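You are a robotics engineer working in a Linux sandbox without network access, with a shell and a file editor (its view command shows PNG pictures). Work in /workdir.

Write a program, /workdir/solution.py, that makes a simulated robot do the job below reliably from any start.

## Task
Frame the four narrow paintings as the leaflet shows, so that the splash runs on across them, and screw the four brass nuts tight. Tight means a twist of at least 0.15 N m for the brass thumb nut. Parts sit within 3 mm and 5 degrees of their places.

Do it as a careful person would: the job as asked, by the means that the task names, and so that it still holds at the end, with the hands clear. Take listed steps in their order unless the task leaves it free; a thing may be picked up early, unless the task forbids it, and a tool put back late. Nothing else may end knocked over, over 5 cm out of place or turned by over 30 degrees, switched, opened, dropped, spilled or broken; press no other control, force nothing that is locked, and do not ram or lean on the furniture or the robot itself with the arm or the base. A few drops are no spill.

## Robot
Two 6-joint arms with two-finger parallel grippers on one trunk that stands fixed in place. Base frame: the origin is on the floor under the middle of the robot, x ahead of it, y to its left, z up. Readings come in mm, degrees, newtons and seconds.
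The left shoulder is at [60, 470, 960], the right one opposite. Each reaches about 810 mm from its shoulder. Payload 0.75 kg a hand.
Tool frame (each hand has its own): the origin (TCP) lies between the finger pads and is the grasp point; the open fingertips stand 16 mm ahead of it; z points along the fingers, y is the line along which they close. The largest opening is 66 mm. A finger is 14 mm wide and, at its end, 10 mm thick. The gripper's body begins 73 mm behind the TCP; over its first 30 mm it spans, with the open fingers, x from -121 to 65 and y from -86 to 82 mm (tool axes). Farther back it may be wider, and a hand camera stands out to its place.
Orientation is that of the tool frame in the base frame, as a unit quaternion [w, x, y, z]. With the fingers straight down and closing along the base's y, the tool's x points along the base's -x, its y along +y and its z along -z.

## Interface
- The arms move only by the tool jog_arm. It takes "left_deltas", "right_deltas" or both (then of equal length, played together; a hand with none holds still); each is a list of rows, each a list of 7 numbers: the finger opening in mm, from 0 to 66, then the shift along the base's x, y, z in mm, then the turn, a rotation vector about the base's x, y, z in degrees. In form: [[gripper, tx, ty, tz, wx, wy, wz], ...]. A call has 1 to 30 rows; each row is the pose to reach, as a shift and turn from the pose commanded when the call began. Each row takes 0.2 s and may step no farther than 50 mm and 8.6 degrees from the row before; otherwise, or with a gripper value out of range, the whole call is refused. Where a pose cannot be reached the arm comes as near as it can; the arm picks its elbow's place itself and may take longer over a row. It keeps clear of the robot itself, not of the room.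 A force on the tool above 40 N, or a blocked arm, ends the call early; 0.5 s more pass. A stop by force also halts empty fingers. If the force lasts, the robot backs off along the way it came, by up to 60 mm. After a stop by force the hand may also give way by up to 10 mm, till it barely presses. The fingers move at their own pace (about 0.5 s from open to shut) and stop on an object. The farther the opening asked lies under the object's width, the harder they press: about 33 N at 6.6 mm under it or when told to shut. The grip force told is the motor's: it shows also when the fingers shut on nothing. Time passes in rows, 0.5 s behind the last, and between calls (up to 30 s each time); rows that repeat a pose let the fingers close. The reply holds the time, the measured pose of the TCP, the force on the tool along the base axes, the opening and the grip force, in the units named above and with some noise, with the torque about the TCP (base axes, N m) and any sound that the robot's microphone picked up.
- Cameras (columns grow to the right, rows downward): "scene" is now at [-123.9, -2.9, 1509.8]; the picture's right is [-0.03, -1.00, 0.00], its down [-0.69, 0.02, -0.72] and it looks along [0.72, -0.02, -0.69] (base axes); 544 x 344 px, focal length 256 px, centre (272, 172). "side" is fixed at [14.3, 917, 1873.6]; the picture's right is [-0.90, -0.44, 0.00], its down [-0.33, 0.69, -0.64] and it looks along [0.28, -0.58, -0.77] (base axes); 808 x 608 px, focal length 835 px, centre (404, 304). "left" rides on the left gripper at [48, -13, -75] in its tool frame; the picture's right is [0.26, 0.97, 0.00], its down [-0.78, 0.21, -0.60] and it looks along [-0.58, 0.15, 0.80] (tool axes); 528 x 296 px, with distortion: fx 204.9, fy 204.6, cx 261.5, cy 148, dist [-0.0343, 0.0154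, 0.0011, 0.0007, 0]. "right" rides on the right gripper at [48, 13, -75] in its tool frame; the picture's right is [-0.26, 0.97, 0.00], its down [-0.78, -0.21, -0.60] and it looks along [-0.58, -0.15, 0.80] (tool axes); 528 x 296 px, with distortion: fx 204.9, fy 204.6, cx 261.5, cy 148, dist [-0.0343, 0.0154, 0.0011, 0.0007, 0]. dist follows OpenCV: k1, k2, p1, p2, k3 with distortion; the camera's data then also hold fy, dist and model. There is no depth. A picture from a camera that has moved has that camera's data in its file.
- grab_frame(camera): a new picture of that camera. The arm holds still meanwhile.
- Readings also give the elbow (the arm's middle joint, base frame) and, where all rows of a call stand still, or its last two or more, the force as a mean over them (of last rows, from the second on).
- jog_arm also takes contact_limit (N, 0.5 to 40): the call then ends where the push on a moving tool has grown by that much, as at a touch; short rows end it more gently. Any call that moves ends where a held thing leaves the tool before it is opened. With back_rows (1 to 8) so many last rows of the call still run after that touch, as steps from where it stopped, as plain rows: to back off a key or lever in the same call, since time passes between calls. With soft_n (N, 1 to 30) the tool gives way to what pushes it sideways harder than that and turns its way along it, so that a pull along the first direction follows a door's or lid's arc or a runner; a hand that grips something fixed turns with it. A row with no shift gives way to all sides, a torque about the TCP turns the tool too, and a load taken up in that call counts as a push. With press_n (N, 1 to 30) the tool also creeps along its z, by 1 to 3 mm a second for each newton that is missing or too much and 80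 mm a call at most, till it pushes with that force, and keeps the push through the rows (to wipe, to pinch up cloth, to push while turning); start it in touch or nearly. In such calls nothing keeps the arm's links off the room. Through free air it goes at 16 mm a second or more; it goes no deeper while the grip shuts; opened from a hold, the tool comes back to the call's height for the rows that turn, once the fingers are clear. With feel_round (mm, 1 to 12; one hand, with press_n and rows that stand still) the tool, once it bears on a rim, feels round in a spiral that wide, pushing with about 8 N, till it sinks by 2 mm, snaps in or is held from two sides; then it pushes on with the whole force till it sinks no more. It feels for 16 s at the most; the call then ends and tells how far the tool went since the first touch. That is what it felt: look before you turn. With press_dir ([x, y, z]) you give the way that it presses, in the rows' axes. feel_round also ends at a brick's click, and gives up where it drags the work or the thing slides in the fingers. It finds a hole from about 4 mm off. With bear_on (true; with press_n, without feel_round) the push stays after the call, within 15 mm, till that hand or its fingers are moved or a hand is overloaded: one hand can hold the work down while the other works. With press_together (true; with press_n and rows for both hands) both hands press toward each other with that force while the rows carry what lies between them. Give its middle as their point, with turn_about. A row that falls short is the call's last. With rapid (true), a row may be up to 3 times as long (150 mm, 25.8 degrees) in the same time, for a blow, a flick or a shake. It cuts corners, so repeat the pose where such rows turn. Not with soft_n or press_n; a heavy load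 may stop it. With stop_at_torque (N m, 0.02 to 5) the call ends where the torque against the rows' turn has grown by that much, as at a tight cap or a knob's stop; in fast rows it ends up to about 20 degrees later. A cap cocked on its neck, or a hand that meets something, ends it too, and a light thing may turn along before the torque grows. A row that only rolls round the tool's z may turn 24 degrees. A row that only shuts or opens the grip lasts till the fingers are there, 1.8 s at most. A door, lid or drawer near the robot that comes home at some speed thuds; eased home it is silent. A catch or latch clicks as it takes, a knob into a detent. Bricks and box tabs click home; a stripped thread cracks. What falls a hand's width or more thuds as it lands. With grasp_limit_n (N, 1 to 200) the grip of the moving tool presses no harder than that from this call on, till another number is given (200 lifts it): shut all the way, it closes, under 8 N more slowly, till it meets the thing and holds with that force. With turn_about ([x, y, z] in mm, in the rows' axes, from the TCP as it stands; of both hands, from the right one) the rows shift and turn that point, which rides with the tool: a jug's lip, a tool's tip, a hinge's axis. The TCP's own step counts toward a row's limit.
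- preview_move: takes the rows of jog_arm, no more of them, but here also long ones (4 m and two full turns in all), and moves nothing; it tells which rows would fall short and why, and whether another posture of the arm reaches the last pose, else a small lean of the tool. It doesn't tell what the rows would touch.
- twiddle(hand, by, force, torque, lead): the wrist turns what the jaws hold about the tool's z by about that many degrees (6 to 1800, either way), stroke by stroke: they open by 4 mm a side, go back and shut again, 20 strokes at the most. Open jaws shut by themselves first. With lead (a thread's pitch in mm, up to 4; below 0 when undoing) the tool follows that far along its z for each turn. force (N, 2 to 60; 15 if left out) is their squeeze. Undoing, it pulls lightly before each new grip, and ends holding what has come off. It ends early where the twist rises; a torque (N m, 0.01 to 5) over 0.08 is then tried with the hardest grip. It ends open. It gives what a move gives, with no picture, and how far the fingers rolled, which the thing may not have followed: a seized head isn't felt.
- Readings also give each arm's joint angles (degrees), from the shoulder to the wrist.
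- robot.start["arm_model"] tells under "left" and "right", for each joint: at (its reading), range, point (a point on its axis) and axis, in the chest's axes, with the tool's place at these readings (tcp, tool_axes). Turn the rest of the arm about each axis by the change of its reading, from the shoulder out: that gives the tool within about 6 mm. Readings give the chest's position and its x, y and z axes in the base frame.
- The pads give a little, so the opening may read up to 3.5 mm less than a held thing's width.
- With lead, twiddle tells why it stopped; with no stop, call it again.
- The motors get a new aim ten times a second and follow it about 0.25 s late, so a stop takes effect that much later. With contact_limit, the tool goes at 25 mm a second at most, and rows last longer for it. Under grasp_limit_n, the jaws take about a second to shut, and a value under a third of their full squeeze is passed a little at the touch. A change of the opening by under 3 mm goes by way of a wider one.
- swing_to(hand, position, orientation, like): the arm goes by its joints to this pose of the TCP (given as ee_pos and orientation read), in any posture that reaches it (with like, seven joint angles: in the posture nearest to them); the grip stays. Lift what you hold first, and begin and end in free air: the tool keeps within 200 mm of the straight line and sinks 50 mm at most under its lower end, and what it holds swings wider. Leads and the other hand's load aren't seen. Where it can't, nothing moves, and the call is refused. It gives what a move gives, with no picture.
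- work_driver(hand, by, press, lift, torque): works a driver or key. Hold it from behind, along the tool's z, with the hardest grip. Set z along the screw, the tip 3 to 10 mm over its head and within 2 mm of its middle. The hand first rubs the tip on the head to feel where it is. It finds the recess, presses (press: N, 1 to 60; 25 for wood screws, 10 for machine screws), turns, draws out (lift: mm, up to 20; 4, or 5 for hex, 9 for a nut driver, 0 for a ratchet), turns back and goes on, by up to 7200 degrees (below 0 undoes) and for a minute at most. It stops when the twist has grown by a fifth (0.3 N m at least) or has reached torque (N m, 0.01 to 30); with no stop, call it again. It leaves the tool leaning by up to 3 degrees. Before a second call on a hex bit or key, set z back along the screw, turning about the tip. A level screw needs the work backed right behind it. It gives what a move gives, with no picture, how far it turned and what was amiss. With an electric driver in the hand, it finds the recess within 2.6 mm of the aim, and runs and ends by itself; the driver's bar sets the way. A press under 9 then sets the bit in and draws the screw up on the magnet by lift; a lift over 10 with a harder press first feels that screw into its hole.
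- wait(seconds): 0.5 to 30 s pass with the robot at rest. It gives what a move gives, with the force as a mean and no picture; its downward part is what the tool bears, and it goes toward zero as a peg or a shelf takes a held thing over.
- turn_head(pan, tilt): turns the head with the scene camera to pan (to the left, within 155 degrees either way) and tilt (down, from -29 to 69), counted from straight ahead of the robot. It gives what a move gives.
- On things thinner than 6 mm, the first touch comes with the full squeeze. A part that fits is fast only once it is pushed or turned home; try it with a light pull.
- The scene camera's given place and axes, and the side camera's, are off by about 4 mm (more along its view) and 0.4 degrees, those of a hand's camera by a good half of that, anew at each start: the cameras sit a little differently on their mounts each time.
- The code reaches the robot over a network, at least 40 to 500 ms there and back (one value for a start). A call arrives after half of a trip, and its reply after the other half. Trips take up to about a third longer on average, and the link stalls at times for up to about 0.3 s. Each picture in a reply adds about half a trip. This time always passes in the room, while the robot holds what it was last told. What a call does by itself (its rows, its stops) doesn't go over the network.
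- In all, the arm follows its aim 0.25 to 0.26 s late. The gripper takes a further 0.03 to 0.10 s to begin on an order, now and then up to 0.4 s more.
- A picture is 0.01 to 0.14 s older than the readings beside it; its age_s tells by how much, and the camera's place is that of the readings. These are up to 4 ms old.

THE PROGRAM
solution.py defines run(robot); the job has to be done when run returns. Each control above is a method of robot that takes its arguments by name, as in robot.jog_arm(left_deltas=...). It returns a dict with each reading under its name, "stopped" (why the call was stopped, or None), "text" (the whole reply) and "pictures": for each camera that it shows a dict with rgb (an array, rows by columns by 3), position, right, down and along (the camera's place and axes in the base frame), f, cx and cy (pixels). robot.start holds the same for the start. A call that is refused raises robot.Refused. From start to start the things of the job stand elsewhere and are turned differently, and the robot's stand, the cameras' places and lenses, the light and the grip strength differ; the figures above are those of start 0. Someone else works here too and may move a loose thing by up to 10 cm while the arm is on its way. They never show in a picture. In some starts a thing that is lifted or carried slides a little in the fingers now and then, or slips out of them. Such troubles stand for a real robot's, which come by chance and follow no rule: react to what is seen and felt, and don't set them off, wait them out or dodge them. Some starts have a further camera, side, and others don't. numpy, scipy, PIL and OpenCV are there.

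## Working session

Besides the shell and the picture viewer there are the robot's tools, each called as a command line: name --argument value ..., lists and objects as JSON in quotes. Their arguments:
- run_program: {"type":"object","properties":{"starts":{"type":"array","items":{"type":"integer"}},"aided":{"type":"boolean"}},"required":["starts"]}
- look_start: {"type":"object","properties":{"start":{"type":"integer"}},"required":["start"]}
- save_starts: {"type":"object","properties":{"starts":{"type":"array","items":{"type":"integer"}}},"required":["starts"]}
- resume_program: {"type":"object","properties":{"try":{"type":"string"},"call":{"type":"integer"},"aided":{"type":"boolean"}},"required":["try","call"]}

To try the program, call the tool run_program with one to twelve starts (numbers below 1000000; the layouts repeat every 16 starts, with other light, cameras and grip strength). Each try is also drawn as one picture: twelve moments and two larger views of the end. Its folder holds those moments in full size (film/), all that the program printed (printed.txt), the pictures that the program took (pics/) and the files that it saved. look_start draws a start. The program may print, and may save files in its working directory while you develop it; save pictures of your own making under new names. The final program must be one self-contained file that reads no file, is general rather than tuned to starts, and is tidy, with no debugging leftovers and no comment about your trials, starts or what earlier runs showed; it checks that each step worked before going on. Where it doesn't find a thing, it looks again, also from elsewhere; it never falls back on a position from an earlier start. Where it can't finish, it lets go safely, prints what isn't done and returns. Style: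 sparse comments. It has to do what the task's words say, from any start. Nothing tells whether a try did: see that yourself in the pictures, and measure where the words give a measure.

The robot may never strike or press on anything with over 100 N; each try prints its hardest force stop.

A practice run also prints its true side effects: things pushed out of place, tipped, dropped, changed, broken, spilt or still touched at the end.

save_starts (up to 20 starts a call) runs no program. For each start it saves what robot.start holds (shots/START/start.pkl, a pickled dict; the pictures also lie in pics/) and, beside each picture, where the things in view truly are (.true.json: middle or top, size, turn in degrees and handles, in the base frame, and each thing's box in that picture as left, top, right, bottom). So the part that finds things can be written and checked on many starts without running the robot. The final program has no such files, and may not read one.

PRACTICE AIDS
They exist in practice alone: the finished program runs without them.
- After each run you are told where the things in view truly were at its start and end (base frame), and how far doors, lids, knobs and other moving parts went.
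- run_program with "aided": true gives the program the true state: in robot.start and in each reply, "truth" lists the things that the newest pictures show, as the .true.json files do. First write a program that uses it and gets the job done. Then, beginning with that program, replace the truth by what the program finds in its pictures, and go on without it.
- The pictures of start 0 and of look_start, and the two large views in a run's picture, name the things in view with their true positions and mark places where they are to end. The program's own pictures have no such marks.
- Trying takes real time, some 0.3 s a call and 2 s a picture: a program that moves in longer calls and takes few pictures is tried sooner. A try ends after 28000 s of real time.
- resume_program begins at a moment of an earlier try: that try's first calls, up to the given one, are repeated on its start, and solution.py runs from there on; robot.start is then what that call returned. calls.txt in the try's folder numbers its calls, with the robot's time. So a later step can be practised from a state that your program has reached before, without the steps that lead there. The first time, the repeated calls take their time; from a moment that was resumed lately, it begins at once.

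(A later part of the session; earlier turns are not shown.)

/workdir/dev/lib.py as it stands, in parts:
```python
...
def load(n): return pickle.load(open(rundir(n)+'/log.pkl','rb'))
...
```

```bash
cd /workdir; cat dev/src/30_arm.py; cat dev/src/45_bench.py
```

```text
# ---------------------------------------------------------------- the arms

DOWN = pose(turn=(0, 180, 0))
UPPER_ARM, FOREARM, HAND = np.array([59.55, 0, 300]), 300, 199.7
REACH = 598
JOINT_RANGE = np.array([(-170, -100, 15, -100, 15, -170), (170, 69.5, 172, 100, 122, 170)])
MOUNT = {'left': pose((47.67, -12.68, -75), (-31.18, -23.98, 72.42)),
         'right': pose((47.67, 12.68, -75), (-25.71, -33.37, 100.78))}
# Doubt about the joint zeros, the arm's stand (shift, turn) and the camera's mount (shift, turn).
DOUBT = np.array([0.7, 0.7, 0.7, 3.5, 3.5, 3.5, 10, 10, 6, 0.4, 0.4, 0.7, 3, 2, 3, 0.25, 0.25, 0.25])


def orientation(quaternion):
    w, x, y, z = quaternion
    return Rotation.from_quat([x, y, z, w]).as_rotvec(degrees=True)


class Arm:
    """One arm. `error` maps its readings to true poses; `aim` is the commanded joint angles."""

    def __init__(self, robot, side):
        self.robot, self.side = robot, side
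        self.sign = 1 if side == 'left' else -1
        self.shoulder = np.array([60, 470 * self.sign, 960.0])
        self.rest = flat(250, 570 * self.sign, 960) @ DOWN
        self.error = np.zeros(len(DOUBT))
        self.grip = 66
        self.take(robot.start)
        self.aim = None

    def chain(self, q):
        s = self.sign
        return (pose(self.shoulder, (0, 0, -s * q[0])) @ pose(turn=(0, q[1], 0))
                @ pose(UPPER_ARM, (0, q[2] - 90, 0)) @ pose((FOREARM, 0, 0), (-s * q[3], 0, 0))
                @ pose(turn=(0, q[4], 0)) @ pose(turn=(-s * q[5], 0, 0)) @ pose((HAND, 0, 0), (0, 90, 0)))

    def unchain(self, T):
        x, y, z, tcp = np.moveaxis(T[..., :3, :], (-1, -2), (0, 1))
        wrist = ((tcp - HAND * z).T - self.shoulder).T
        a, b = np.linalg.norm(UPPER_ARM), FOREARM
        d = np.minimum(np.linalg.norm(wrist, axis=0), a + b - 0.5)
        bend = np.arctan2(UPPER_ARM[0], UPPER_ARM[2])
        pan = np.arctan2(wrist[1], wrist[0])
        rise = np.arctan2(wrist[2], np.hypot(*wrist[:2])) + np.arccos((a * a + d * d - b * b) / (2 * a * d))
        elbow = np.pi - np.arccos((a * a + b * b - d * d) / (2 * a * b)) + bend
        dip = elbow - rise - bend
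        ahead = np.array([np.cos(pan) * np.cos(dip), np.sin(pan) * np.cos(dip), -np.sin(dip)])
        beside = np.array([-np.sin(pan), np.cos(pan), 0 * pan])
        roll = np.arctan2((beside * z).sum(0), -(np.cross(ahead, beside, axis=0) * z).sum(0))
        pitch = np.arccos(np.clip((ahead * z).sum(0), -1, 1))
        spin = np.arctan2((ahead * y).sum(0), -(ahead * x).sum(0))
        s = self.sign
        return np.degrees(np.stack([-s * pan, np.pi / 2 - rise - bend, elbow, -s * roll, pitch, -s * spin], -1))

    def stand(self, error):
        return pose(self.shoulder + error[6:9], error[9:12]) @ pose(-self.shoulder)

    def tool_at(self, q, error):
        return self.stand(error) @ self.chain(q + error[:6])

    def camera_at(self, q, error):
        return self.tool_at(q, error) @ turned(moved(MOUNT[self.side], error[12:15]), error[15:])

    @property
    def tool(self):
        return self.tool_at(self.q, self.error)

    def joints(self, T):
        return self.unchain(inv(self.stand(self.error)) @ T) - self.error[:6]

    def stretch(self, T):
        """How far the wrist is from the shoulder; it counts more where the upper arm gets no lower."""
        wrist = T[..., :3, 3] - HAND * T[..., :3, 2] - self.shoulder - self.error[6:9]
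        radius, height = np.hypot(wrist[..., 0], wrist[..., 1]), wrist[..., 2]
        return np.maximum(np.hypot(radius, height), np.hypot(np.maximum(radius - 300, 0), height - 58) + 298)

    def reaches(self, T):
        q = self.joints(T)
        return (self.stretch(T) <= REACH) & ((q > JOINT_RANGE[0]) & (q < JOINT_RANGE[1])).all(-1)

    def within_reach(self, T):
        """T, drawn level toward the shoulder as far as need be."""
        back = np.r_[unit((self.shoulder - T[:3, 3] + HAND * T[:3, 2])[:2]), 0]
        for _ in range(200):
            if self.stretch(T) <= REACH:
                break
            T = moved(T, 2 * back)
        return T

    def take(self, reply):
        """Takes in a reply; the rounded joint angles and tool pose together give finer angles."""
        coarse = np.delete(reply[self.side + '_joint angles'], 2)
        read = pose(reply[self.side + '_ee_pos'], orientation(reply[self.side + '_orientation']))
        scale = np.array([0.1, 0.1, 0.1, 0.05, 0.05, 0.05])
        miss = lambda q: np.r_[gap(read, self.chain(q)) / scale, (q - coarse) / 0.04]
        slopes = np.transpose([miss(coarse + d) - miss(coarse) for d in 0.01 * np.eye(6)]) / 0.01
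        self.q = coarse - np.linalg.lstsq(slopes, miss(coarse), rcond=None)[0]
        self.opening = reply[self.side + '_opening']
        self.reply = reply

    def play(self, q):
        """Where gravity leaves each joint from its aim, and how far friction holds it either way."""
        radius = np.hypot(*(apply(self.chain(q), (0, 0, -HAND)) - self.shoulder)[:2]) - 280
        low = np.array([-0.18, radius / 700, -0.2, -0.25, -0.25, -0.28])
        high = np.array([0.18, 1.7 + radius / 225, 0.88, 0.25, 0.25, 0.28])
        return (low + high) / 2, (high - low) / 2

    def jog(self, rows, aim, **options):
        """Plays the rows, which end at the aim; tells whether they ran to their end."""
        self.take(self.robot.jog_arm(**{self.side + '_deltas': np.array(rows, float).tolist()}, **options))
        stopped = self.reply['stopped'] or 'out of reach' in self.reply['text'] and 'fell short'
        self.aim = self.q - self.play(self.q)[0] if stopped else aim
        if stopped and 'torque grew' not in stopped:
            raise Trouble(f"the {self.side} arm {stopped.split(';')[0]}")
        return not stopped

    def send(self, aims):
        while aims:
            start, rows = self.chain(self.aim), []
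            for q in aims[:30]:
                T = self.chain(q)
                if rows and abs(q - self.aim).max() > 110:
                    break
                rows.append((self.grip, *(T - start)[:3, 3], *rotvec(T @ inv(start))))
            self.jog(rows, aims[len(rows) - 1], rapid=True)
            aims = aims[len(rows):]

    def roll(self, angle, step, openings=None, **options):
        """Turns the last joint alone; openings are those for the way and for its end."""
        turn, axis = self.sign * (self.aim[5] - angle), self.chain(self.aim)[:3, 2]
        turns = np.linspace(0, turn, int(np.ceil(abs(turn) / step)) + 1)
        way, self.grip = openings or (self.grip, self.grip)
        rows = [(way, 0, 0, 0, *a * axis) for a in (*turns, turn)] + [(self.grip, 0, 0, 0, *turn * axis)]
        return self.jog(rows, np.r_[self.aim[:5], angle], **options)

    def path(self, start, goal, step):
        """Joint angles along the straight line between two postures, turning about the vertical."""
        A, B = self.tool_at(start, self.error), self.tool_at(goal, self.error)
        yaw = self.sign * (goal - start) @ (-1, 0, 0, 0, 0, 1)
        yaw += rotvec(pose(turn=(0, 0, -yaw)) @ B @ inv(A))[2]
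        shift, lean = (B - A)[:3, 3], rotvec(pose(turn=(0, 0, -yaw)) @ B @ inv(A))
        least = max(np.linalg.norm(shift) / step, (abs(goal - start) / (6, 6, 9, 10, 10, 14)).max(), 2)
        for count in itertools.count(int(np.ceil(least))):
            route = [start]
            for t in np.arange(1, count) / count:
                t *= 1.5 - 0.5 * t * t
                q = self.joints(self.within_reach(moved(turned(turned(A, t * lean), (0, 0, t * yaw)), t * shift)))
                q[5] += 360 * np.round((route[-1][5] - q[5]) / 360)
                route.append(np.clip(q, *JOINT_RANGE))
            route.append(goal)
            turns = [np.linalg.norm(gap(self.chain(a), self.chain(b))[3:]) for a, b in zip(route, route[1:])]
            if max(turns) < 22 or count > 60:
                return route[1:]

    def follow(self, route, pressing=False):
        """Goes through the postures, aiming off against gravity and friction."""
        aims, last, way = [], self.q, np.zeros(6)
        for q in route + route[-1:]:
            going = abs(q - last) > 0.06
            way, last = np.where(going, np.sign(q - last), way), np.where(going, q, last)
            way[1] = 1 if pressing else way[1]
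            sag, friction = self.play(q)
            aims.append(q - sag + way * friction)
        self.send(aims + [route[-1] - sag])

    def move(self, *poses, step=40):
        postures = [self.q] + [np.clip(self.joints(T), *JOINT_RANGE) for T in poses]
        self.follow([q for a, b in zip(postures, postures[1:]) for q in self.path(a, b, step)])

    def settle(self, T, points, tolerance):
        """Nudges the joints till the points (in the tool's frame) are where T has them, in plan."""
        for _ in range(5):
            miss = (apply(self.tool, points) - apply(T, points))[:, :2]
            if np.linalg.norm(miss, axis=1).max() < tolerance:
                return
            self.follow([self.joints(moved(T, (0, 0, np.clip(self.tool[2, 3] - T[2, 3], -1, 3))))])

    def feel(self, start, end, radius, sweep):
        """Sinks slowly from start to end while the light wrist joints alone circle and yaw."""
        way, route = gap(start, end), []
        for t in np.arange(1, 29) / 28:
            wrist = start @ pose(t * way[:3], t * way[3:]) @ pose((0, 0, -HAND))
            size, phase = (0.5 + t) * (t < 1), 8 * np.pi * t
            lean = np.r_[np.degrees(radius / HAND) * np.array([np.cos(phase), np.sin(phase)]), sweep * np.sin(0.75 * phase)]
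            route.append(self.joints(turned(wrist, size * lean) @ pose((0, 0, HAND))))
        self.follow(route, pressing=True)

    def swing(self, T):
        """Goes by the joints, in free air; after it the commanded pose is known exactly."""
        q = self.joints(T)
        aim = q - self.play(q)[0]
        goal = self.chain(aim)
        x, y, z, w = Rotation.from_matrix(goal[:3, :3]).as_quat()
        self.take(self.robot.swing_to(hand=self.side, position=goal[:3, 3].tolist(),
                                      orientation=[float(v) for v in (w, x, y, z)],
                                      like=np.insert(aim, 2, 0).tolist()))
        self.aim = aim

    def set_grip(self, opening):
        self.grip = opening
        self.send([self.aim] * 2)

    def look(self, margin=4):
        view = View(self.robot.grab_frame(camera=self.side)['pictures'][self.side],
                    self.camera_at(self.q, self.error))
        if margin is not None:
            view.cover_fingers(self.tool, self.opening, margin)
        return view


# ---------------------------------------------------------------- the workbench

class Bench:
    """The robot's stand, and the mat and leaflet, which lie round the place where the board is at first."""

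    def __init__(self, board):
        self.origin = flat(*board[:2, 3], 0)
        self.mat = board[:2, 3] + np.array([(-140, -450), (230, 450)])
        self.area = board[:2, 3] + np.array([(-140, -660), (400, 660)])
        self.leaflet = apply(self.origin, [(x, y, z) for x, z in ((249, 741), (396, 1005), (440, 741)) for y in (-212, 212)])
        self.leaflet_faces = ConvexHull(self.leaflet).equations

    def inside_mat(self, points):
        """How far the points are inside the mat's edge."""
        return -distance_to(self.mat[None], np.asarray(points)[:, :2])

    def height(self, points, solids=()):
        """The height of the bench at the points, or of the solids there that can bear something."""
        heights = np.where(self.inside_mat(points) > 0, MAT_TOP, TABLE_TOP) * 1.0
        for shape, T in solids:
            for box in shape.boxes if shape.length > 30 else ():
                top = T[2, 3] + (box[1, 2] - (points[:, :2] - T[:2, 3]) @ T[:2, 2]) / T[2, 2]
                over = distance_to(box[None, :, :2], apply(inv(T), np.c_[points[:, :2], top])[:, :2]) < 0
                heights[over] = np.maximum(heights, top)[over]
        return heights

    def ground(self, corners, step=8, solids=()):
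        points = grid(np.arange(*corners[:, 0], step), np.arange(*corners[:, 1], step))
        return np.c_[points, self.height(points, solids)]

    def from_leaflet(self, points):
        return (points @ self.leaflet_faces[:, :3].T + self.leaflet_faces[:, 3]).max(1)

    def clearance(self, points):
        """How far the points are from the leaflet and from the robot's stand."""
        return np.minimum(self.from_leaflet(points), np.maximum(points[:, 0] - 200, points[:, 2] - 825))

    def candidates(self, view, kind, panel, area, solids=()):
        """Places in the area that look like a part of the kind, the best first: (score, pose)."""
        shape, far = SHAPES[kind], view.far
        centres = self.ground(area, 3 if kind == 'nut' else 6 if panel is None else 9, solids)
        tops = centres + (0, 0, shape.height)
        pixels = view.project(tops)
        likely = (abs(pixels - view.centre) < view.centre).all(1) & (self.from_leaflet(centres + (0, 0, 40)) > 12)
        if panel is None:
            coloured, seen = view.read(view.colours[shape.colours[0]], pixels) > 0.4, view.sees(tops)
            likely &= coloured & seen if far or kind == 'nut' else coloured | ~seen
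            rough, fine = (functools.partial(rate, view, kind, margin=margin) for margin in (8, 5 if far else 3))
        else:
            rough = fine = splash_rating(view, panel, np.linalg.norm(view.eye - tops.mean(0)))
        centres, turn = centres[likely], 0 if kind == 'nut' else 300 / shape.length
        if not len(centres):
            return []
        yaws = np.arange(0, 180, 3 * turn or 180) if panel is None else np.arange(0, 360, 12)
        scores = np.array([rough(np.c_[centres, np.full(len(centres), yaw)]) for yaw in yaws])
        places, scores, found = np.c_[centres, yaws[scores.argmax(0)]], scores.max(0), []
        while len(found) < 9 and scores.max() > 0.2:
            best = places[scores.argmax()]
            scores[np.linalg.norm(places[:, :2] - best[:2], axis=1) < max(shape.width * 0.7, 18)] = 0
            place, score = climb(fine, best, [(3, 2 * turn), (2, turn), (1.2, turn / 2)][panel is None:])
            found.append((score, flat(*place)))
        return sorted((offer for offer in found if offer[0] > (0.33 if panel is None else 0.6)), key=lambda offer: -offer[0])

    def detect(self, views, board):
        """All the parts; those that do not show apart from the others are lost."""
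        parts = [Part(kind, board, 'lost', panel) for kind, _, panel in STEPS]
        taken, views = [('board', board)], [view.without([self.leaflet] * view.far, 0) for view in views]
        for group in (['painting'], ['long rail', 'short rail', 'block'], ['nut']):
            for view in views * ('nut' in group):
                view.cover([apply(T, SHAPES[kind].corners) for kind, T in taken if kind == 'painting'], 0)
            sorts = {(part.kind, part.panel) for part in parts if part.kind in group}
            offers = [(score * (2 + view.sees(apply(T, plan_points(sort[0]))).mean()), T, sort)
                      for view in views for sort in sorts for score, T in self.candidates(view, *sort, self.area)]
            for _, T, sort in sorted(offers, key=lambda offer: -offer[0]):
                part = next((part for part in parts if (part.kind, part.panel, part.state) == (*sort, 'lost')), None)
                if part and all(apart(part.kind, T, *rival) > -6 for rival in taken):
                    part.pose, part.state = T, 'loose'
                    taken.append((part.kind, T))
        return parts

    def rest(self, kind, T, solids):
        """The pose in which a part comes to lie when it is lowered at T."""
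        plan = plan_points(kind) * (0.98, 0.85, 1)
        heights = self.height(apply(T, plan), solids)
        a, b, z = linprog((0, 0, 1), -(plan + (0, 0, 1)), -heights, bounds=[(-0.6, 0.6), (-0.6, 0.6), (0, None)]).x
        return raised(T, z - T[2, 3]) @ pose(turn=np.degrees(np.arctan([b, -a, 0])))

    def lies(self, view, name, T, solids):
        """The ways in which a part that is seen at T may lie there: (kind, pose)."""
        ray = view.eye - apply(T, (0, 0, SHAPES[name].height))
        at = lambda z: moved(T, (z - T[2, 3]) * ray / ray[2])
        heights = self.height(apply(T, plan_points(name)), solids)
        if name == 'nut':
            levels = np.unique(np.percentile(heights, (10, 50, 90), method='nearest').round())
            poses = [at(z) for z in levels if z == levels[-1] or self.height(apply(at(z), lathe([(8, 0)])), solids).max() < z + 7]
            forms = [('fallen ', yaw) for yaw in range(0, 180, 30)]
        else:
            resting, level = self.rest(name, at(self.rest(name, T, solids)[2, 3]), solids), at(np.median(heights))
            half = gap(resting, level) / 2
            poses = [resting, level, resting @ pose(half[:3], half[3:])] if abs(half).max() > 0.2 else [level]
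            forms = [('fallen ', 0), ('fallen ', 180), ('upturned ', 0)][:{'painting': 0, 'block': 1}.get(name)]
        return [(form + name, U @ flat(0, 0, 0, yaw)) for form, yaw in [('', 0)] + forms for U in poses]

    def refine(self, view, kind, T, others, loosely):
        """Fits a loose part's pose; at the mat's edge or on other parts it may lie aslant."""
        inside = self.inside_mat(apply(T, plan_points(kind)))
        level = tilt_of(T) < 0.4 and (inside.min() > 4 or inside.max() < -4)
        lean = 0.3 if level and not loosely else 1
        tilts = np.minimum(lean ** 3 * 350 / np.array([SHAPES[kind].width, SHAPES[kind].length]), 8) + 0.2
        turns = (0.01, tilts[1], 20) if kind == 'fallen nut' else (*tilts, 0.01 if kind in ROUND else 3)
        found = fit(view, [(SHAPES[kind], np.eye(4))], T, [4, 4, 3.5 * lean, *turns], (6, 4, 2, 2), others)
        found.kind = kind
        return found

    def best_lie(self, view, guesses, others):
        """The best fit from any of the guesses (kind, pose)."""
        shifts = [(0, 0), (-6, 0), (6, 0), (0, -4), (0, 4)] + [(x, 0) for x in (-14, 14, -22, 22) if 'nut' not in guesses[0][0]]
        for loosely in (False, True):
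            found = best_fit(best_fit((self.refine(view, kind, T @ pose((x, y, 0)), others, loosely) for kind, T in guesses), 1)
                             for x, y in shifts)
            if found.match > 0.72:
                break
        return found
```

View /workdir/runs/035_start1023/film.png

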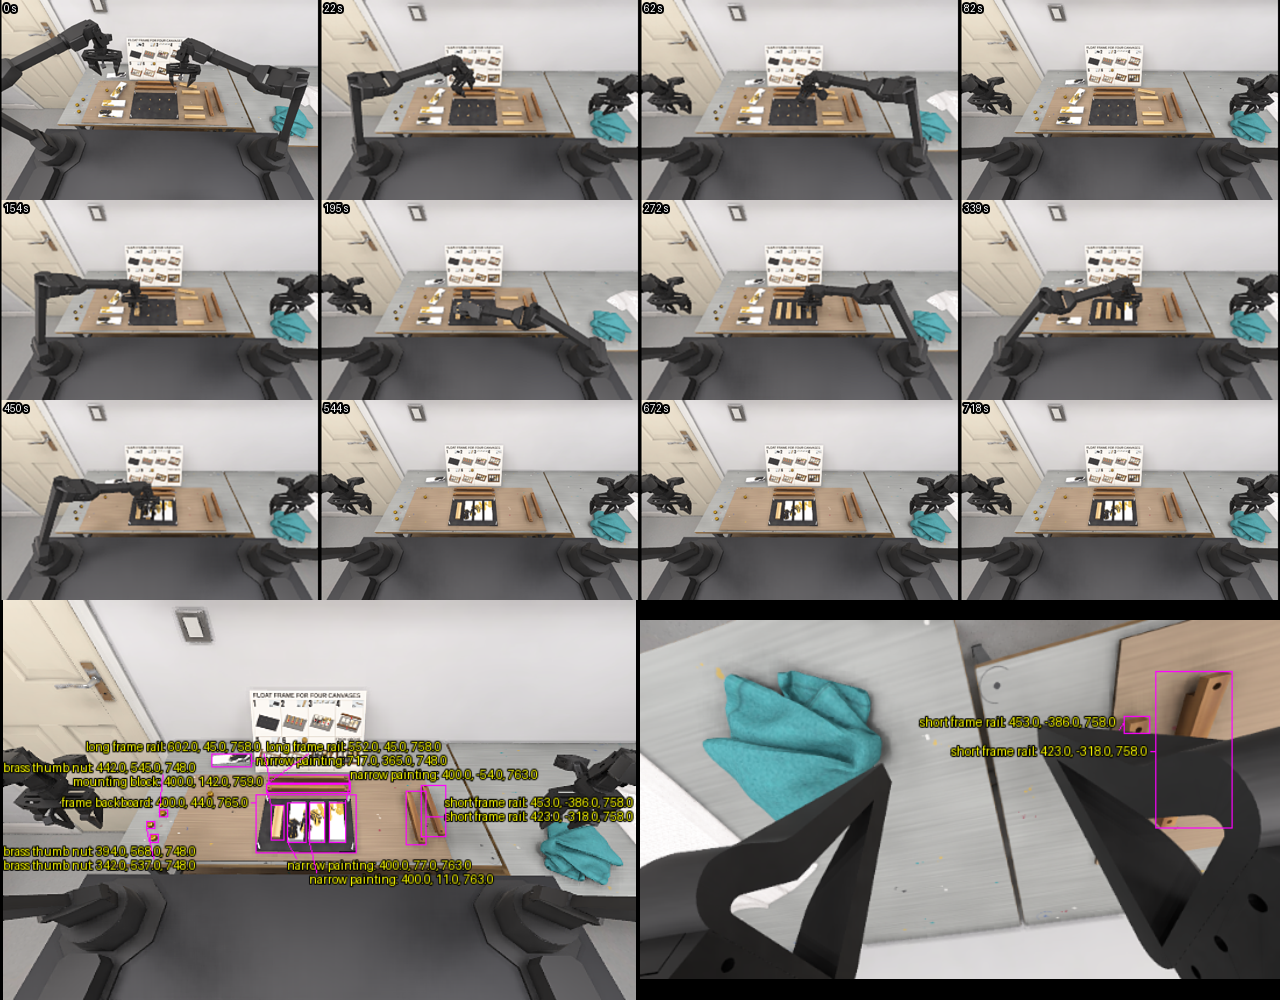

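View /workdir/runs/035_start1014/film.png

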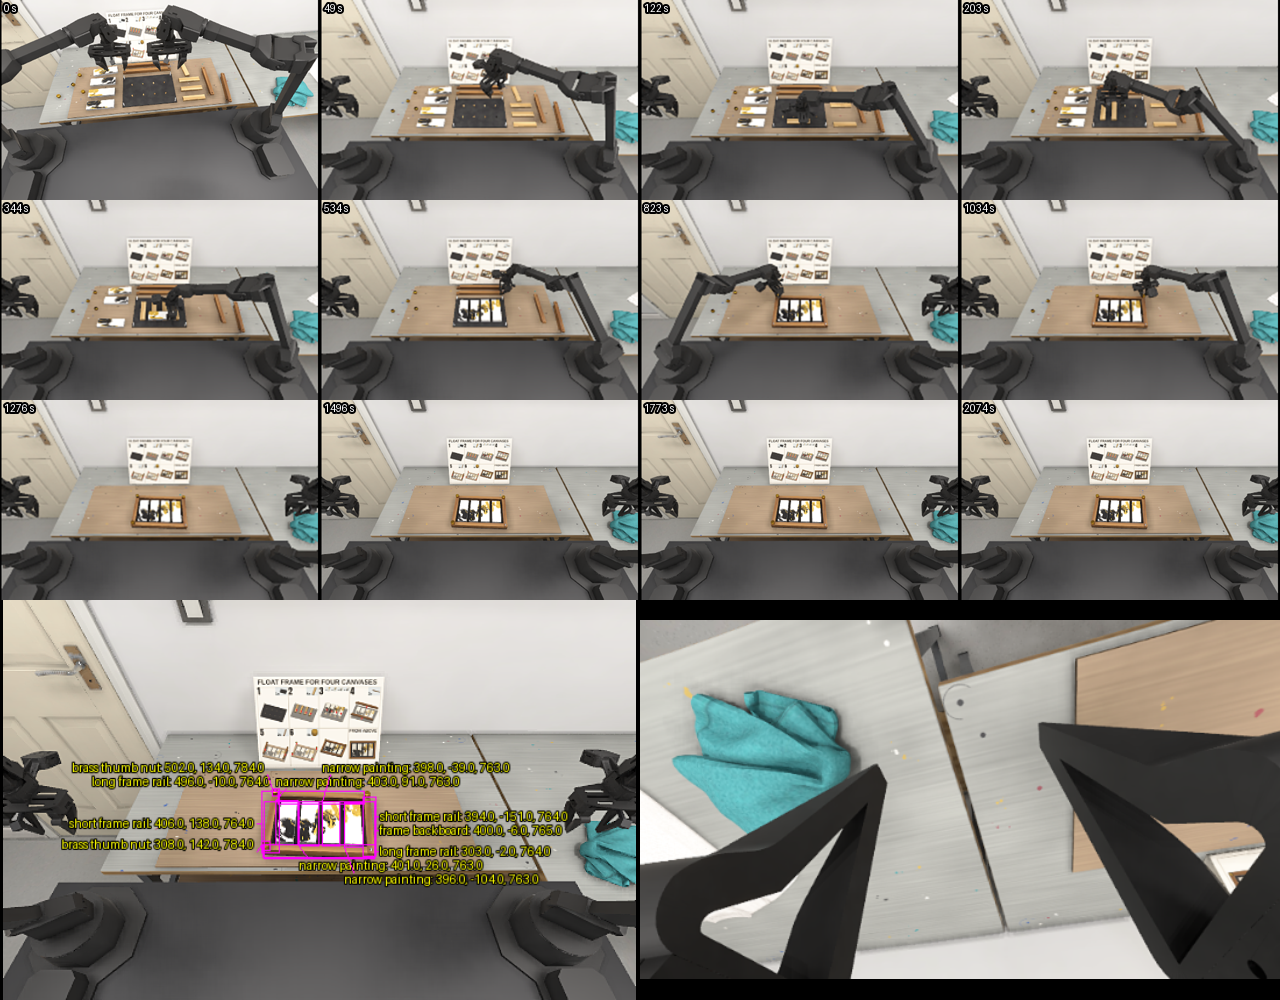

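```bash
cd /workdir; cut -c1-260 runs/035_start1023/calls.txt | sed -n 185,250p; ls runs/035_start1023/pics | tail -90 | grep png | tr '\n' ' '
```

```text
185 380.3 s grab_frame
186 384.2 s jog_arm
187 384.6 s grab_frame
188 387.2 s jog_arm
189 387.6 s grab_frame
190 389.9 s jog_arm
191 391.4 s jog_arm
192 393.8 s jog_arm
193 395.2 s jog_arm
194 396.9 s jog_arm
195 401.0 s jog_arm
196 402.1 s swing_to
197 405.8 s jog_arm
198 406.1 s grab_frame
199 426.8 s jog_arm
200 427.2 s grab_frame
201 435.8 s jog_arm
202 436.2 s grab_frame
203 438.4 s jog_arm
204 438.8 s grab_frame
205 441.3 s jog_arm
206 441.6 s grab_frame
207 444.0 s jog_arm
208 445.5 s jog_arm
209 448.0 s jog_arm
210 450.2 s jog_arm
211 450.6 s grab_frame
212 452.8 s jog_arm
213 453.1 s grab_frame
214 455.1 s jog_arm
215 456.5 s jog_arm
216 458.0 s jog_arm
217 459.4 s jog_arm
218 460.9 s jog_arm
219 462.8 s jog_arm
220 463.2 s grab_frame
221 465.4 s jog_arm
222 472.2 s jog_arm
223 472.6 s grab_frame
224 474.8 s jog_arm
225 476.4 s jog_arm
226 478.5 s jog_arm
227 478.8 s grab_frame
228 481.7 s jog_arm
229 484.8 s jog_arm
230 485.1 s grab_frame
231 487.8 s jog_arm
232 488.2 s grab_frame
233 491.2 s jog_arm
234 492.8 s jog_arm
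235 494.3 s jog_arm
236 495.9 s jog_arm
237 500.7 s jog_arm
238 501.7 s swing_to
239 506.0 s jog_arm
240 506.4 s grab_frame
241 508.7 s jog_arm
242 509.1 s grab_frame
243 510.6 s jog_arm
244 512.3 s jog_arm
245 516.8 s jog_arm
246 517.9 s swing_to
247 518.2 s grab_frame
248 527.7 s jog_arm
249 528.0 s grab_frame
250 534.4 s jog_arm
207_left.png 209_left.png 212_left.png 214_left.png 219_left.png 221_left.png 223_left.png 233_left.png 236_scene.png 238_left.png 240_left.png 242_left.png 248_left.png 250_left.png 257_left.png 260_left.png 265_left.png 268_left.png 270_left.png 279_left.png 281_left.png 286_scene.png 288_left.png 290_left.png 295_scene.png 297_left.png 299_left.png 304_scene.png 306_left.png 308_left.png 313_scene.png 315_left.png 317_left.png 322_scene.png 324_left.png 326_left.png 331_scene.png 333_left.png 335_left.png 340_scene.png 342_left.png 344_left.png 349_scene.png 351_left.png 353_left.png 
```

```bash
cd /workdir; grep -n "left the tool" runs/035_start1014/calls.txt | cut -c1-300; cat dev/mont.py; cat dev/t_ck.py; cat dev/ck.sh; cat dev/hooks.py; cat dev/p_a.py; cat dev/build.sh
```

```text
import sys
from PIL import Image
def mont(files, out, cols=2, scale=1.0):
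    ims=[f if isinstance(f,Image.Image) else Image.open(f) for f in files]
    ims=[i.resize((int(i.width*scale),int(i.height*scale)),Image.LANCZOS) if scale!=1 else i for i in ims]
    w=max(i.width for i in ims); h=max(i.height for i in ims)
    W=Image.new('RGB',(w*cols,h*((len(ims)+cols-1)//cols)))
    for k,i in enumerate(ims): W.paste(i,(w*(k%cols),h*(k//cols)))
    W.save(out)
if __name__=='__main__':
    mont(sys.argv[4:], sys.argv[1], int(sys.argv[2]), float(sys.argv[3]))
exec(open('/workdir/dev/lib.py').read())
class R: Refused=KeyError; start=pickle.load(open('/workdir/shots/0/start.pkl','rb'))
def job_of(run,n):
    job=Job(R); state=pickle.load(open('/workdir/runs/%s/ck_%s.pkl'%(run,n),'rb'))
    for a,d in zip(job.arms,state.pop('arms')): a.__dict__.update(d)
    job.parts=[Part(**d) for d in state.pop('parts')]; job.__dict__.update(state); job.bench=Bench(job.bench); return job
def desc(m):
    G=m.grasp; tip=apply(G,[(3.6,0,15.7)])[0]
    return '%s%s p%d o%d r%d c%.0f'%(m.arm.side[0].upper(),'' if m.final else '>(%d,%d,%d,%d)'%(*m.goal[:3,3],yaw_of(m.goal)),round(tilt_of(G)),abs(tip[0]),m.roll,m.cost)
NOTES=[]
def note(*a): NOTES.append(' '.join(map(str,a)))
def truth_of(v):
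    T=v['truth']; return T['things'] if isinstance(T,dict) else T or []
def job_at(n,v):
    job=Job(R); job.board=v['board']; job.bench=Bench(flat(*(v['mat'][0]+(140,450)),0)); job.parts=[Part(*p) for p in v['parts']]
    ck=job_of('%03d_start%d'%n,0)
    for p in job.parts:
        if p.kind=='painting' and p.panel is None:
            p.panel=int(np.argmin([abs((inv(job.board)@p.pose)[1,3]-y) for y in ROWS])) if p.state=='mounted' else min((o for o in ck.parts if o.kind=='painting'),key=lambda o:np.linalg.norm((o.pose-p.pose)[:2,3])).panel
    return job
def offset(n):
    v=[v for v in load(n)['views'] if not v['side']][1]
    return np.r_[v['board'][:2,3]-[t for t in truth_of(v) if 'backboard' in t['name']][0]['centre'][:2],0]
#!/bin/bash
# ck.sh body.py run from to : dev build that restores that checkpoint
cd /workdir; dev/build.sh $1 >/dev/null
if [ -n "$2" ]; then python - "$@" <<'P'
import sys,base64
s=open('solution.py').read(); _,_,run,a,b=sys.argv
s=s.replace("eval(open('/workdir/dev/ck.txt').read())",repr((run,int(a),int(b))))
s=s.replace("pickle.load(open(file, 'rb'))","pickle.loads(__import__('base64').b64decode(%r))"%base64.b64encode(open('runs/%s/ck_%s.pkl'%(run,a),'rb').read()))
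open('solution.py','w').write(s)
P
grep "CHECKPOINT $3 " runs/$2/notes.txt; head -3 runs/$2/calls.txt | cut -c1-100
else sed -i "s|eval(open('/workdir/dev/ck.txt').read())|None|" solution.py; fi
# ======== dev hooks (not part of the final program)
import pickle, time, traceback
np.set_printoptions(precision=2, suppress=True, linewidth=200)
LOG = []
def note(*a):
    with open('notes.txt', 'a') as f: print('[%d %.0f]' % (SPY.n, SPY.t), *a, file=f)
class Spy:
    def __init__(s, robot): s.robot, s.start, s.Refused, s.n, s.t, s.truth, s.pic = robot, robot.start, robot.Refused, 0, 0, {}, None
    def __getattr__(s, name):
        def call(**kw):
            r = getattr(s.robot, name)(**kw); s.n += 1; s.t = r.get('time', s.t)
            if name == 'grab_frame': s.pic = r['pictures'][kw['camera']]; s.truth = r.get('truth')
            else: LOG.append((s.n, name, kw, {k: v for k, v in r.items() if k not in ('pictures', 'truth')}))
            if r.get('stopped') and 'torque grew' not in r['stopped'] or 'out of reach' in r.get('text', ''): note('STOP', name, r.get('stopped') or r['text'][:150].replace('\n', ' '))
            return r
        return call
def wrap(owner, name, after):
    old = owner[name] if isinstance(owner, dict) else getattr(owner, name)
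    def new(*a, **k):
        r = old(*a, **k); after(r, *a, **k); return r
    owner.__setitem__(name, new) if isinstance(owner, dict) else setattr(owner, name, new)
VIEWS = []
def keep(view, job, arm=None, margin=4):
    view.n = SPY.n
    VIEWS.append(dict(n=SPY.n, pic={k: v for k, v in SPY.pic.items() if k != 'rgb'}, camera=view.camera.copy(), truth=SPY.truth, side=arm and arm.side,
                      tool=arm and arm.tool, opening=arm and arm.opening, q=arm and arm.q, mat=job.bench.mat, tint=job.tints[arm.side if arm else 'scene'][1], board=job.board, tag=getattr(job, 'tag', None),
                      parts=[(p.kind, p.pose.copy(), p.state, p.panel) for p in getattr(job, 'parts', [])]))
wrap(Job, 'look', keep); wrap(Job, 'overview', keep)
FITS = []
QUIET = [0]
def keepfit(r, view, members, guess, sigma, radii=None, others=()):
    names = {id(v): k for k, v in SHAPES.items()}
    FITS.append(dict(n=SPY.n, members=[(names.get(id(s), 'tip'), p) for s, p in members], guess=guess, sigma=sigma, radii=radii, pose=r.pose, camera=view.camera.copy(),
                     others=[(names.get(id(s), 'tip'), p) for s, p in others], match=r.match, seen=r.seen))
    note('  fit', names.get(id(members[0][0]), 'tip'), 'm %.2f e %.2f n %d' % (r.match, r.ends, r.seen), 'd', gap(guess, r.pose).round(1), 'sd', (np.diag(np.linalg.inv(r.information + np.diag(1 / np.square(sigma)))) ** .5).round(1))
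wrap(globals(), 'fit', keepfit)
wrap(Job, 'calibrate', lambda r, job, arm: note('cal', arm.side, arm.error))
wrap(Calibration, 'add', lambda r, c, t: note('  spread %.2f' % c.spread))
MOVES = []
wrap(Arm, 'move', lambda r, arm, *p, **k: MOVES.append(dict(n=SPY.n, side=arm.side, goal=p[-1], got=arm.tool, want=arm.joints(p[-1]), q=arm.q)))
def true_of(part):
    T = SPY.truth; T = T['things'] if isinstance(T, dict) else T or []
    word = {'nut': 'nut', 'long rail': 'long', 'short rail': 'short', 'block': 'mounting', 'painting': 'painting'}[part.name]
    T = sorted((t for t in T if word in t['name']), key=lambda t: np.linalg.norm(np.array(t['centre']) - part.pose[:3, 3]))[:1]
    return ' '.join('%s y%d t%d' % (np.array(t['centre']).astype(int), t['yaw'], t['tilt']) for t in T)
wrap(Job, 'confirm', lambda r, job, part, *a, **k: note('  =>', r, part.kind, 'y%d' % yaw_of(part.pose), 'true', true_of(part)))
def desc(m):
    G = m.grasp; tip = apply(G, [(3.6, 0, 15.7)])[0]
    return '%s %s%s p%d o%d r%d c%.0f at %s' % (m.part.kind, m.arm.side, '' if m.final else '>(%d,%d,%d,%d)' % (*m.goal[:3, 3], yaw_of(m.goal)), round(tilt_of(G)), abs(tip[0]), m.roll, m.cost, m.part.pose[:3, 3].round())
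wrap(Job, 'plan', lambda m, *a: note('plan', desc(m) if m else 'NONE'))
def truth_line(arm):
    T = SPY.grab_frame(camera=arm.side).get('truth'); T = T['things'] if isinstance(T, dict) else T or []
    near = sorted((t for t in T if 'nut' in t['name']), key=lambda t: np.linalg.norm(np.array(t['centre']) - arm.tool[:3, 3]))[:1]
    VIEWS.append(dict(n=SPY.n, pic={k: v for k, v in SPY.pic.items() if k != 'rgb'}, camera=arm.camera_at(arm.q, arm.error), truth=SPY.truth, side=arm.side, tool=arm.tool, opening=arm.opening, q=arm.q, mat=VIEWS[-1]['mat'], tint=VIEWS[-1]['tint'], board=None, parts=[]))
    return ' '.join('%s y%d t%d' % (np.array(t['centre']).astype(int), t['yaw'], t['tilt']) for t in near + [t for t in T if 'board' in t['name']])
def rolled_note(r, arm, angle, step, **k):
    tq = arm.reply[arm.side + '_wrist_torque']; F = arm.reply[arm.side + '_contact_force']
    if 'stop_at_torque' in k: note('roll', k['stop_at_torque'], 'free' if r else 'STOPPED', 'j6 %.0f op %.1f tq %.2f F' % (arm.q[5], arm.opening, tq[2]), np.round(F), arm.tool[:3, 3].round(1), truth_line(arm) if 'stop_at_torque' in k and not r else '')
wrap(Arm, 'roll', rolled_note)
def save(job, name):
    robot, job.robot = job.robot, None
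    for a in job.arms: a.robot = None
    state = dict({k: v for k, v in job.__dict__.items() if k != 'mishaps'}, arms=[dict(a.__dict__, reply=None) for a in job.arms], parts=[p.__dict__ for p in job.parts], bench=job.bench.origin)
    pickle.dump(state, open('ck_%s.pkl' % name, 'wb')); note('CHECKPOINT', name, 'call', SPY.n)
    job.robot = robot
    for a in job.arms: a.robot = robot
def restore(robot, file):
    job = Job(robot); state = pickle.load(open(file, 'rb'))
    for a, d in zip(job.arms, state.pop('arms')): a.__dict__.update(d); a.robot = robot
    job.parts = [Part(**d) for d in state.pop('parts')]
    job.__dict__.update(state); job.robot = robot
    job.bench = Bench(job.bench)
    return job
def dev_run(robot, body):
    global SPY
    SPY = Spy(robot); t = time.time()
    try: body(SPY)
    except Exception: note(traceback.format_exc()); print(traceback.format_exc()[-45:].strip())
    finally:
        pickle.dump(dict(log=LOG, views=VIEWS, fits=FITS, moves=MOVES), open('log.pkl', 'wb'))
        print('calls', SPY.n, 'sim %.0f real %.0f' % (SPY.t, time.time() - t))
import os
CK = eval(open('/workdir/dev/ck.txt').read())
def body(robot):
    if CK: job = restore(robot, '/workdir/runs/%s/ck_%d.pkl' % CK[:2])
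    else: job = Job(robot); job.prepare(); save(job, 0)
    for n, step in list(enumerate(STEPS[k] for k in ORDER))[CK[1] if CK else 0:CK[2] if CK else 99]:
        job.do(step); save(job, n + 1)
    for arm in job.arms: job.park(arm)
    job.overview()
def run(robot): dev_run(robot, body)
#!/bin/bash
# build.sh            -> final program;  build.sh X.py -> dev build with hooks and dev/X.py
cd /workdir
if [ -z "$1" ]; then cat dev/src/*.py | grep -v "^ *note(" > solution.py; else cat dev/src/*.py dev/hooks.py dev/$1 > solution.py; fi
python -m py_compile solution.py && wc -l solution.py
```

```bash
cd /workdir; P=runs/035_start1023/pics; ls $P | grep png | sed -n 110,175p | tr '\n' ' '; python dev/mont.py /tmp/m.png 3 0.85 $P/{238,240,242,248,250,257,260,265,268,270,279,281}_left.png; P=runs/035_start1014/pics; ls $P | grep png | tail -230 | tr '\n' ' '
```

```text
121_right.png 124_right.png 127_right.png 131_right.png 133_right.png 136_right.png 138_right.png 142_right.png 145_right.png 148_right.png 150_right.png 152_right.png 158_right.png 160_right.png 164_right.png 166_right.png 171_right.png 175_left.png 177_left.png 181_left.png 189_right.png 191_right.png 196_right.png 198_right.png 206_right.png 208_right.png 212_right.png 217_left.png 219_left.png 223_left.png 225_left.png 232_left.png 234_left.png 238_left.png 241_left.png 244_left.png 249_left.png 251_left.png 258_left.png 260_left.png 265_left.png 267_left.png 269_left.png 279_left.png 281_left.png 283_left.png 287_left.png 290_left.png 294_left.png 296_left.png 300_left.png 303_right.png 305_right.png 310_right.png 312_right.png 316_right.png 318_right.png 320_right.png 322_right.png 326_right.png 329_right.png 331_right.png 335_right.png 337_right.png 340_right.png 342_right.png 344_right.png 346_right.png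 348_right.png 352_right.png 356_right.png 358_right.png 360_right.png 364_right.png 372_left.png 374_left.png 378_left.png 380_left.png 387_left.png 389_left.png 392_left.png 394_left.png 396_left.png 400_left.png 403_right.png 405_right.png 409_right.png 412_right.png 420_right.png 423_right.png 425_right.png 427_right.png 429_right.png 433_right.png 436_right.png 438_right.png 441_left.png 443_left.png 445_left.png 447_left.png 451_left.png 462_left.png 469_left.png 502_left.png 504_left.png 508_left.png 515_right.png 518_right.png 522_right.png 530_right.png 537_right.png 572_left.png 574_left.png 578_left.png 585_left.png 587_left.png 594_left.png 630_left.png 632_left.png 641_left.png 644_scene.png 646_left.png 648_left.png 650_left.png 652_left.png 654_left.png 656_left.png 659_right.png 661_right.png 663_right.png 665_right.png 667_right.png 669_right.png 671_right.png 676_left.png 678_left.png 682_left.png 684_left.png 690_scene.png 692_right.png 694_right.png 697_left.png 699_left.png 702_right.png 705_left.png 708_right.png 710_right.png 713_right.png 718_scene.png 720_right.png 722_right.png 724_right.png 727_left.png 729_left.png 732_right.png 735_left.png 738_right.png 740_right.png 743_right.png 748_scene.png 750_right.png 752_right.png 755_left.png 757_left.png 760_right.png 763_left.png 766_right.png 768_right.png 771_right.png 776_scene.png 778_right.png 780_right.png 783_left.png 785_left.png 788_right.png 791_left.png 794_right.png 796_right.png 799_right.png 804_scene.png 806_right.png 808_right.png 811_left.png 813_left.png 816_right.png 819_left.png 822_right.png 824_right.png 827_right.png 832_scene.png 834_right.png 836_right.png 839_left.png 841_left.png 844_right.png 847_left.png 850_right.png 852_right.png 855_right.png 860_scene.png 862_right.png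 864_right.png 867_left.png 869_left.png 872_right.png 875_left.png 878_right.png 880_right.png 882_right.png 885_left.png 887_left.png 890_right.png 893_left.png 896_right.png 900_right.png 905_scene.png 907_right.png 909_right.png 912_left.png 914_left.png 917_right.png 920_left.png 923_right.png 925_right.png 928_left.png 930_left.png 933_right.png 936_left.png 938_left.png 941_right.png 
```

View /tmp/m.png

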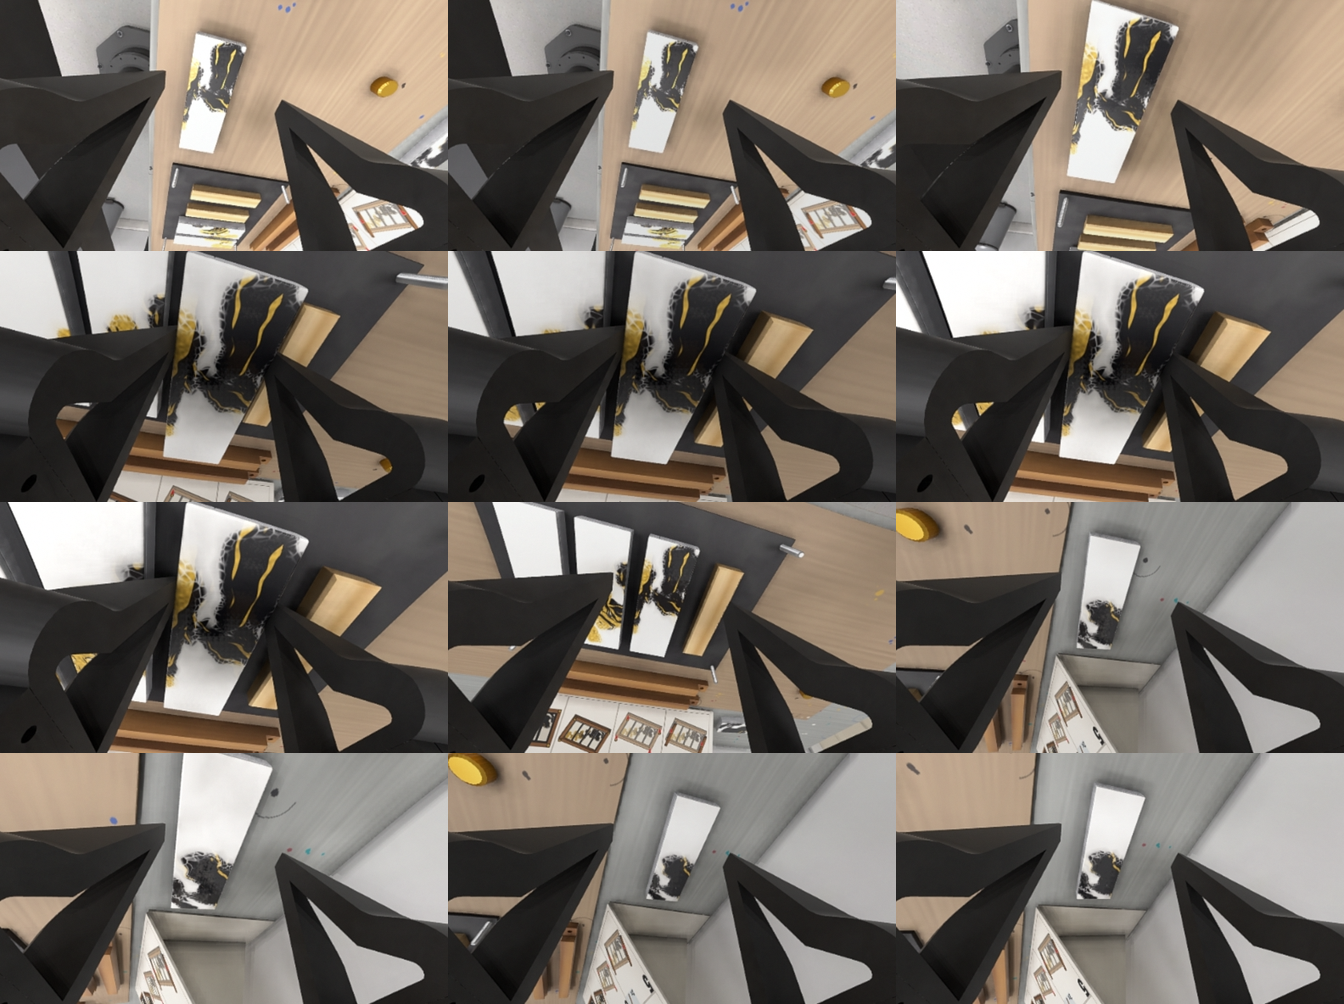

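```bash
cd /workdir; P=runs/035_start1014/pics; python dev/mont.py /tmp/m.png 3 0.85 $P/{630_left,632_left,641_left,644_scene,646_left,648_left,671_right,676_left,678_left,682_left,684_left,690_scene}.png; python - <<'E'
import json
for n in ('630_left','632_left','641_left','676_left','678_left','682_left','684_left'):
    d=json.load(open('/workdir/runs/035_start1014/pics/%s.json'%n)); print(n,{k:d[k] for k in d if k in('position','along')})
E
```

```text
630_left {'position': [470.0, 522.2, 937.6], 'along': [0.1763, -0.5861, -0.7909]}
632_left {'position': [460.6, 495.6, 869.9], 'along': [0.3193, -0.5044, -0.8023]}
641_left {'position': [366.9, 389.9, 1005.9], 'along': [0.5388, -0.2082, -0.8163]}
676_left {'position': [429.0, -14.3, 912.6], 'along': [0.0634, 0.0773, -0.995]}
678_left {'position': [369.7, -55.7, 971.5], 'along': [0.3365, 0.4159, -0.8449]}
682_left {'position': [434.1, -5.4, 906.7], 'along': [-0.2479, -0.0469, -0.9677]}
684_left {'position': [458.0, -21.9, 976.1], 'along': [-0.443, 0.0747, -0.8934]}
```

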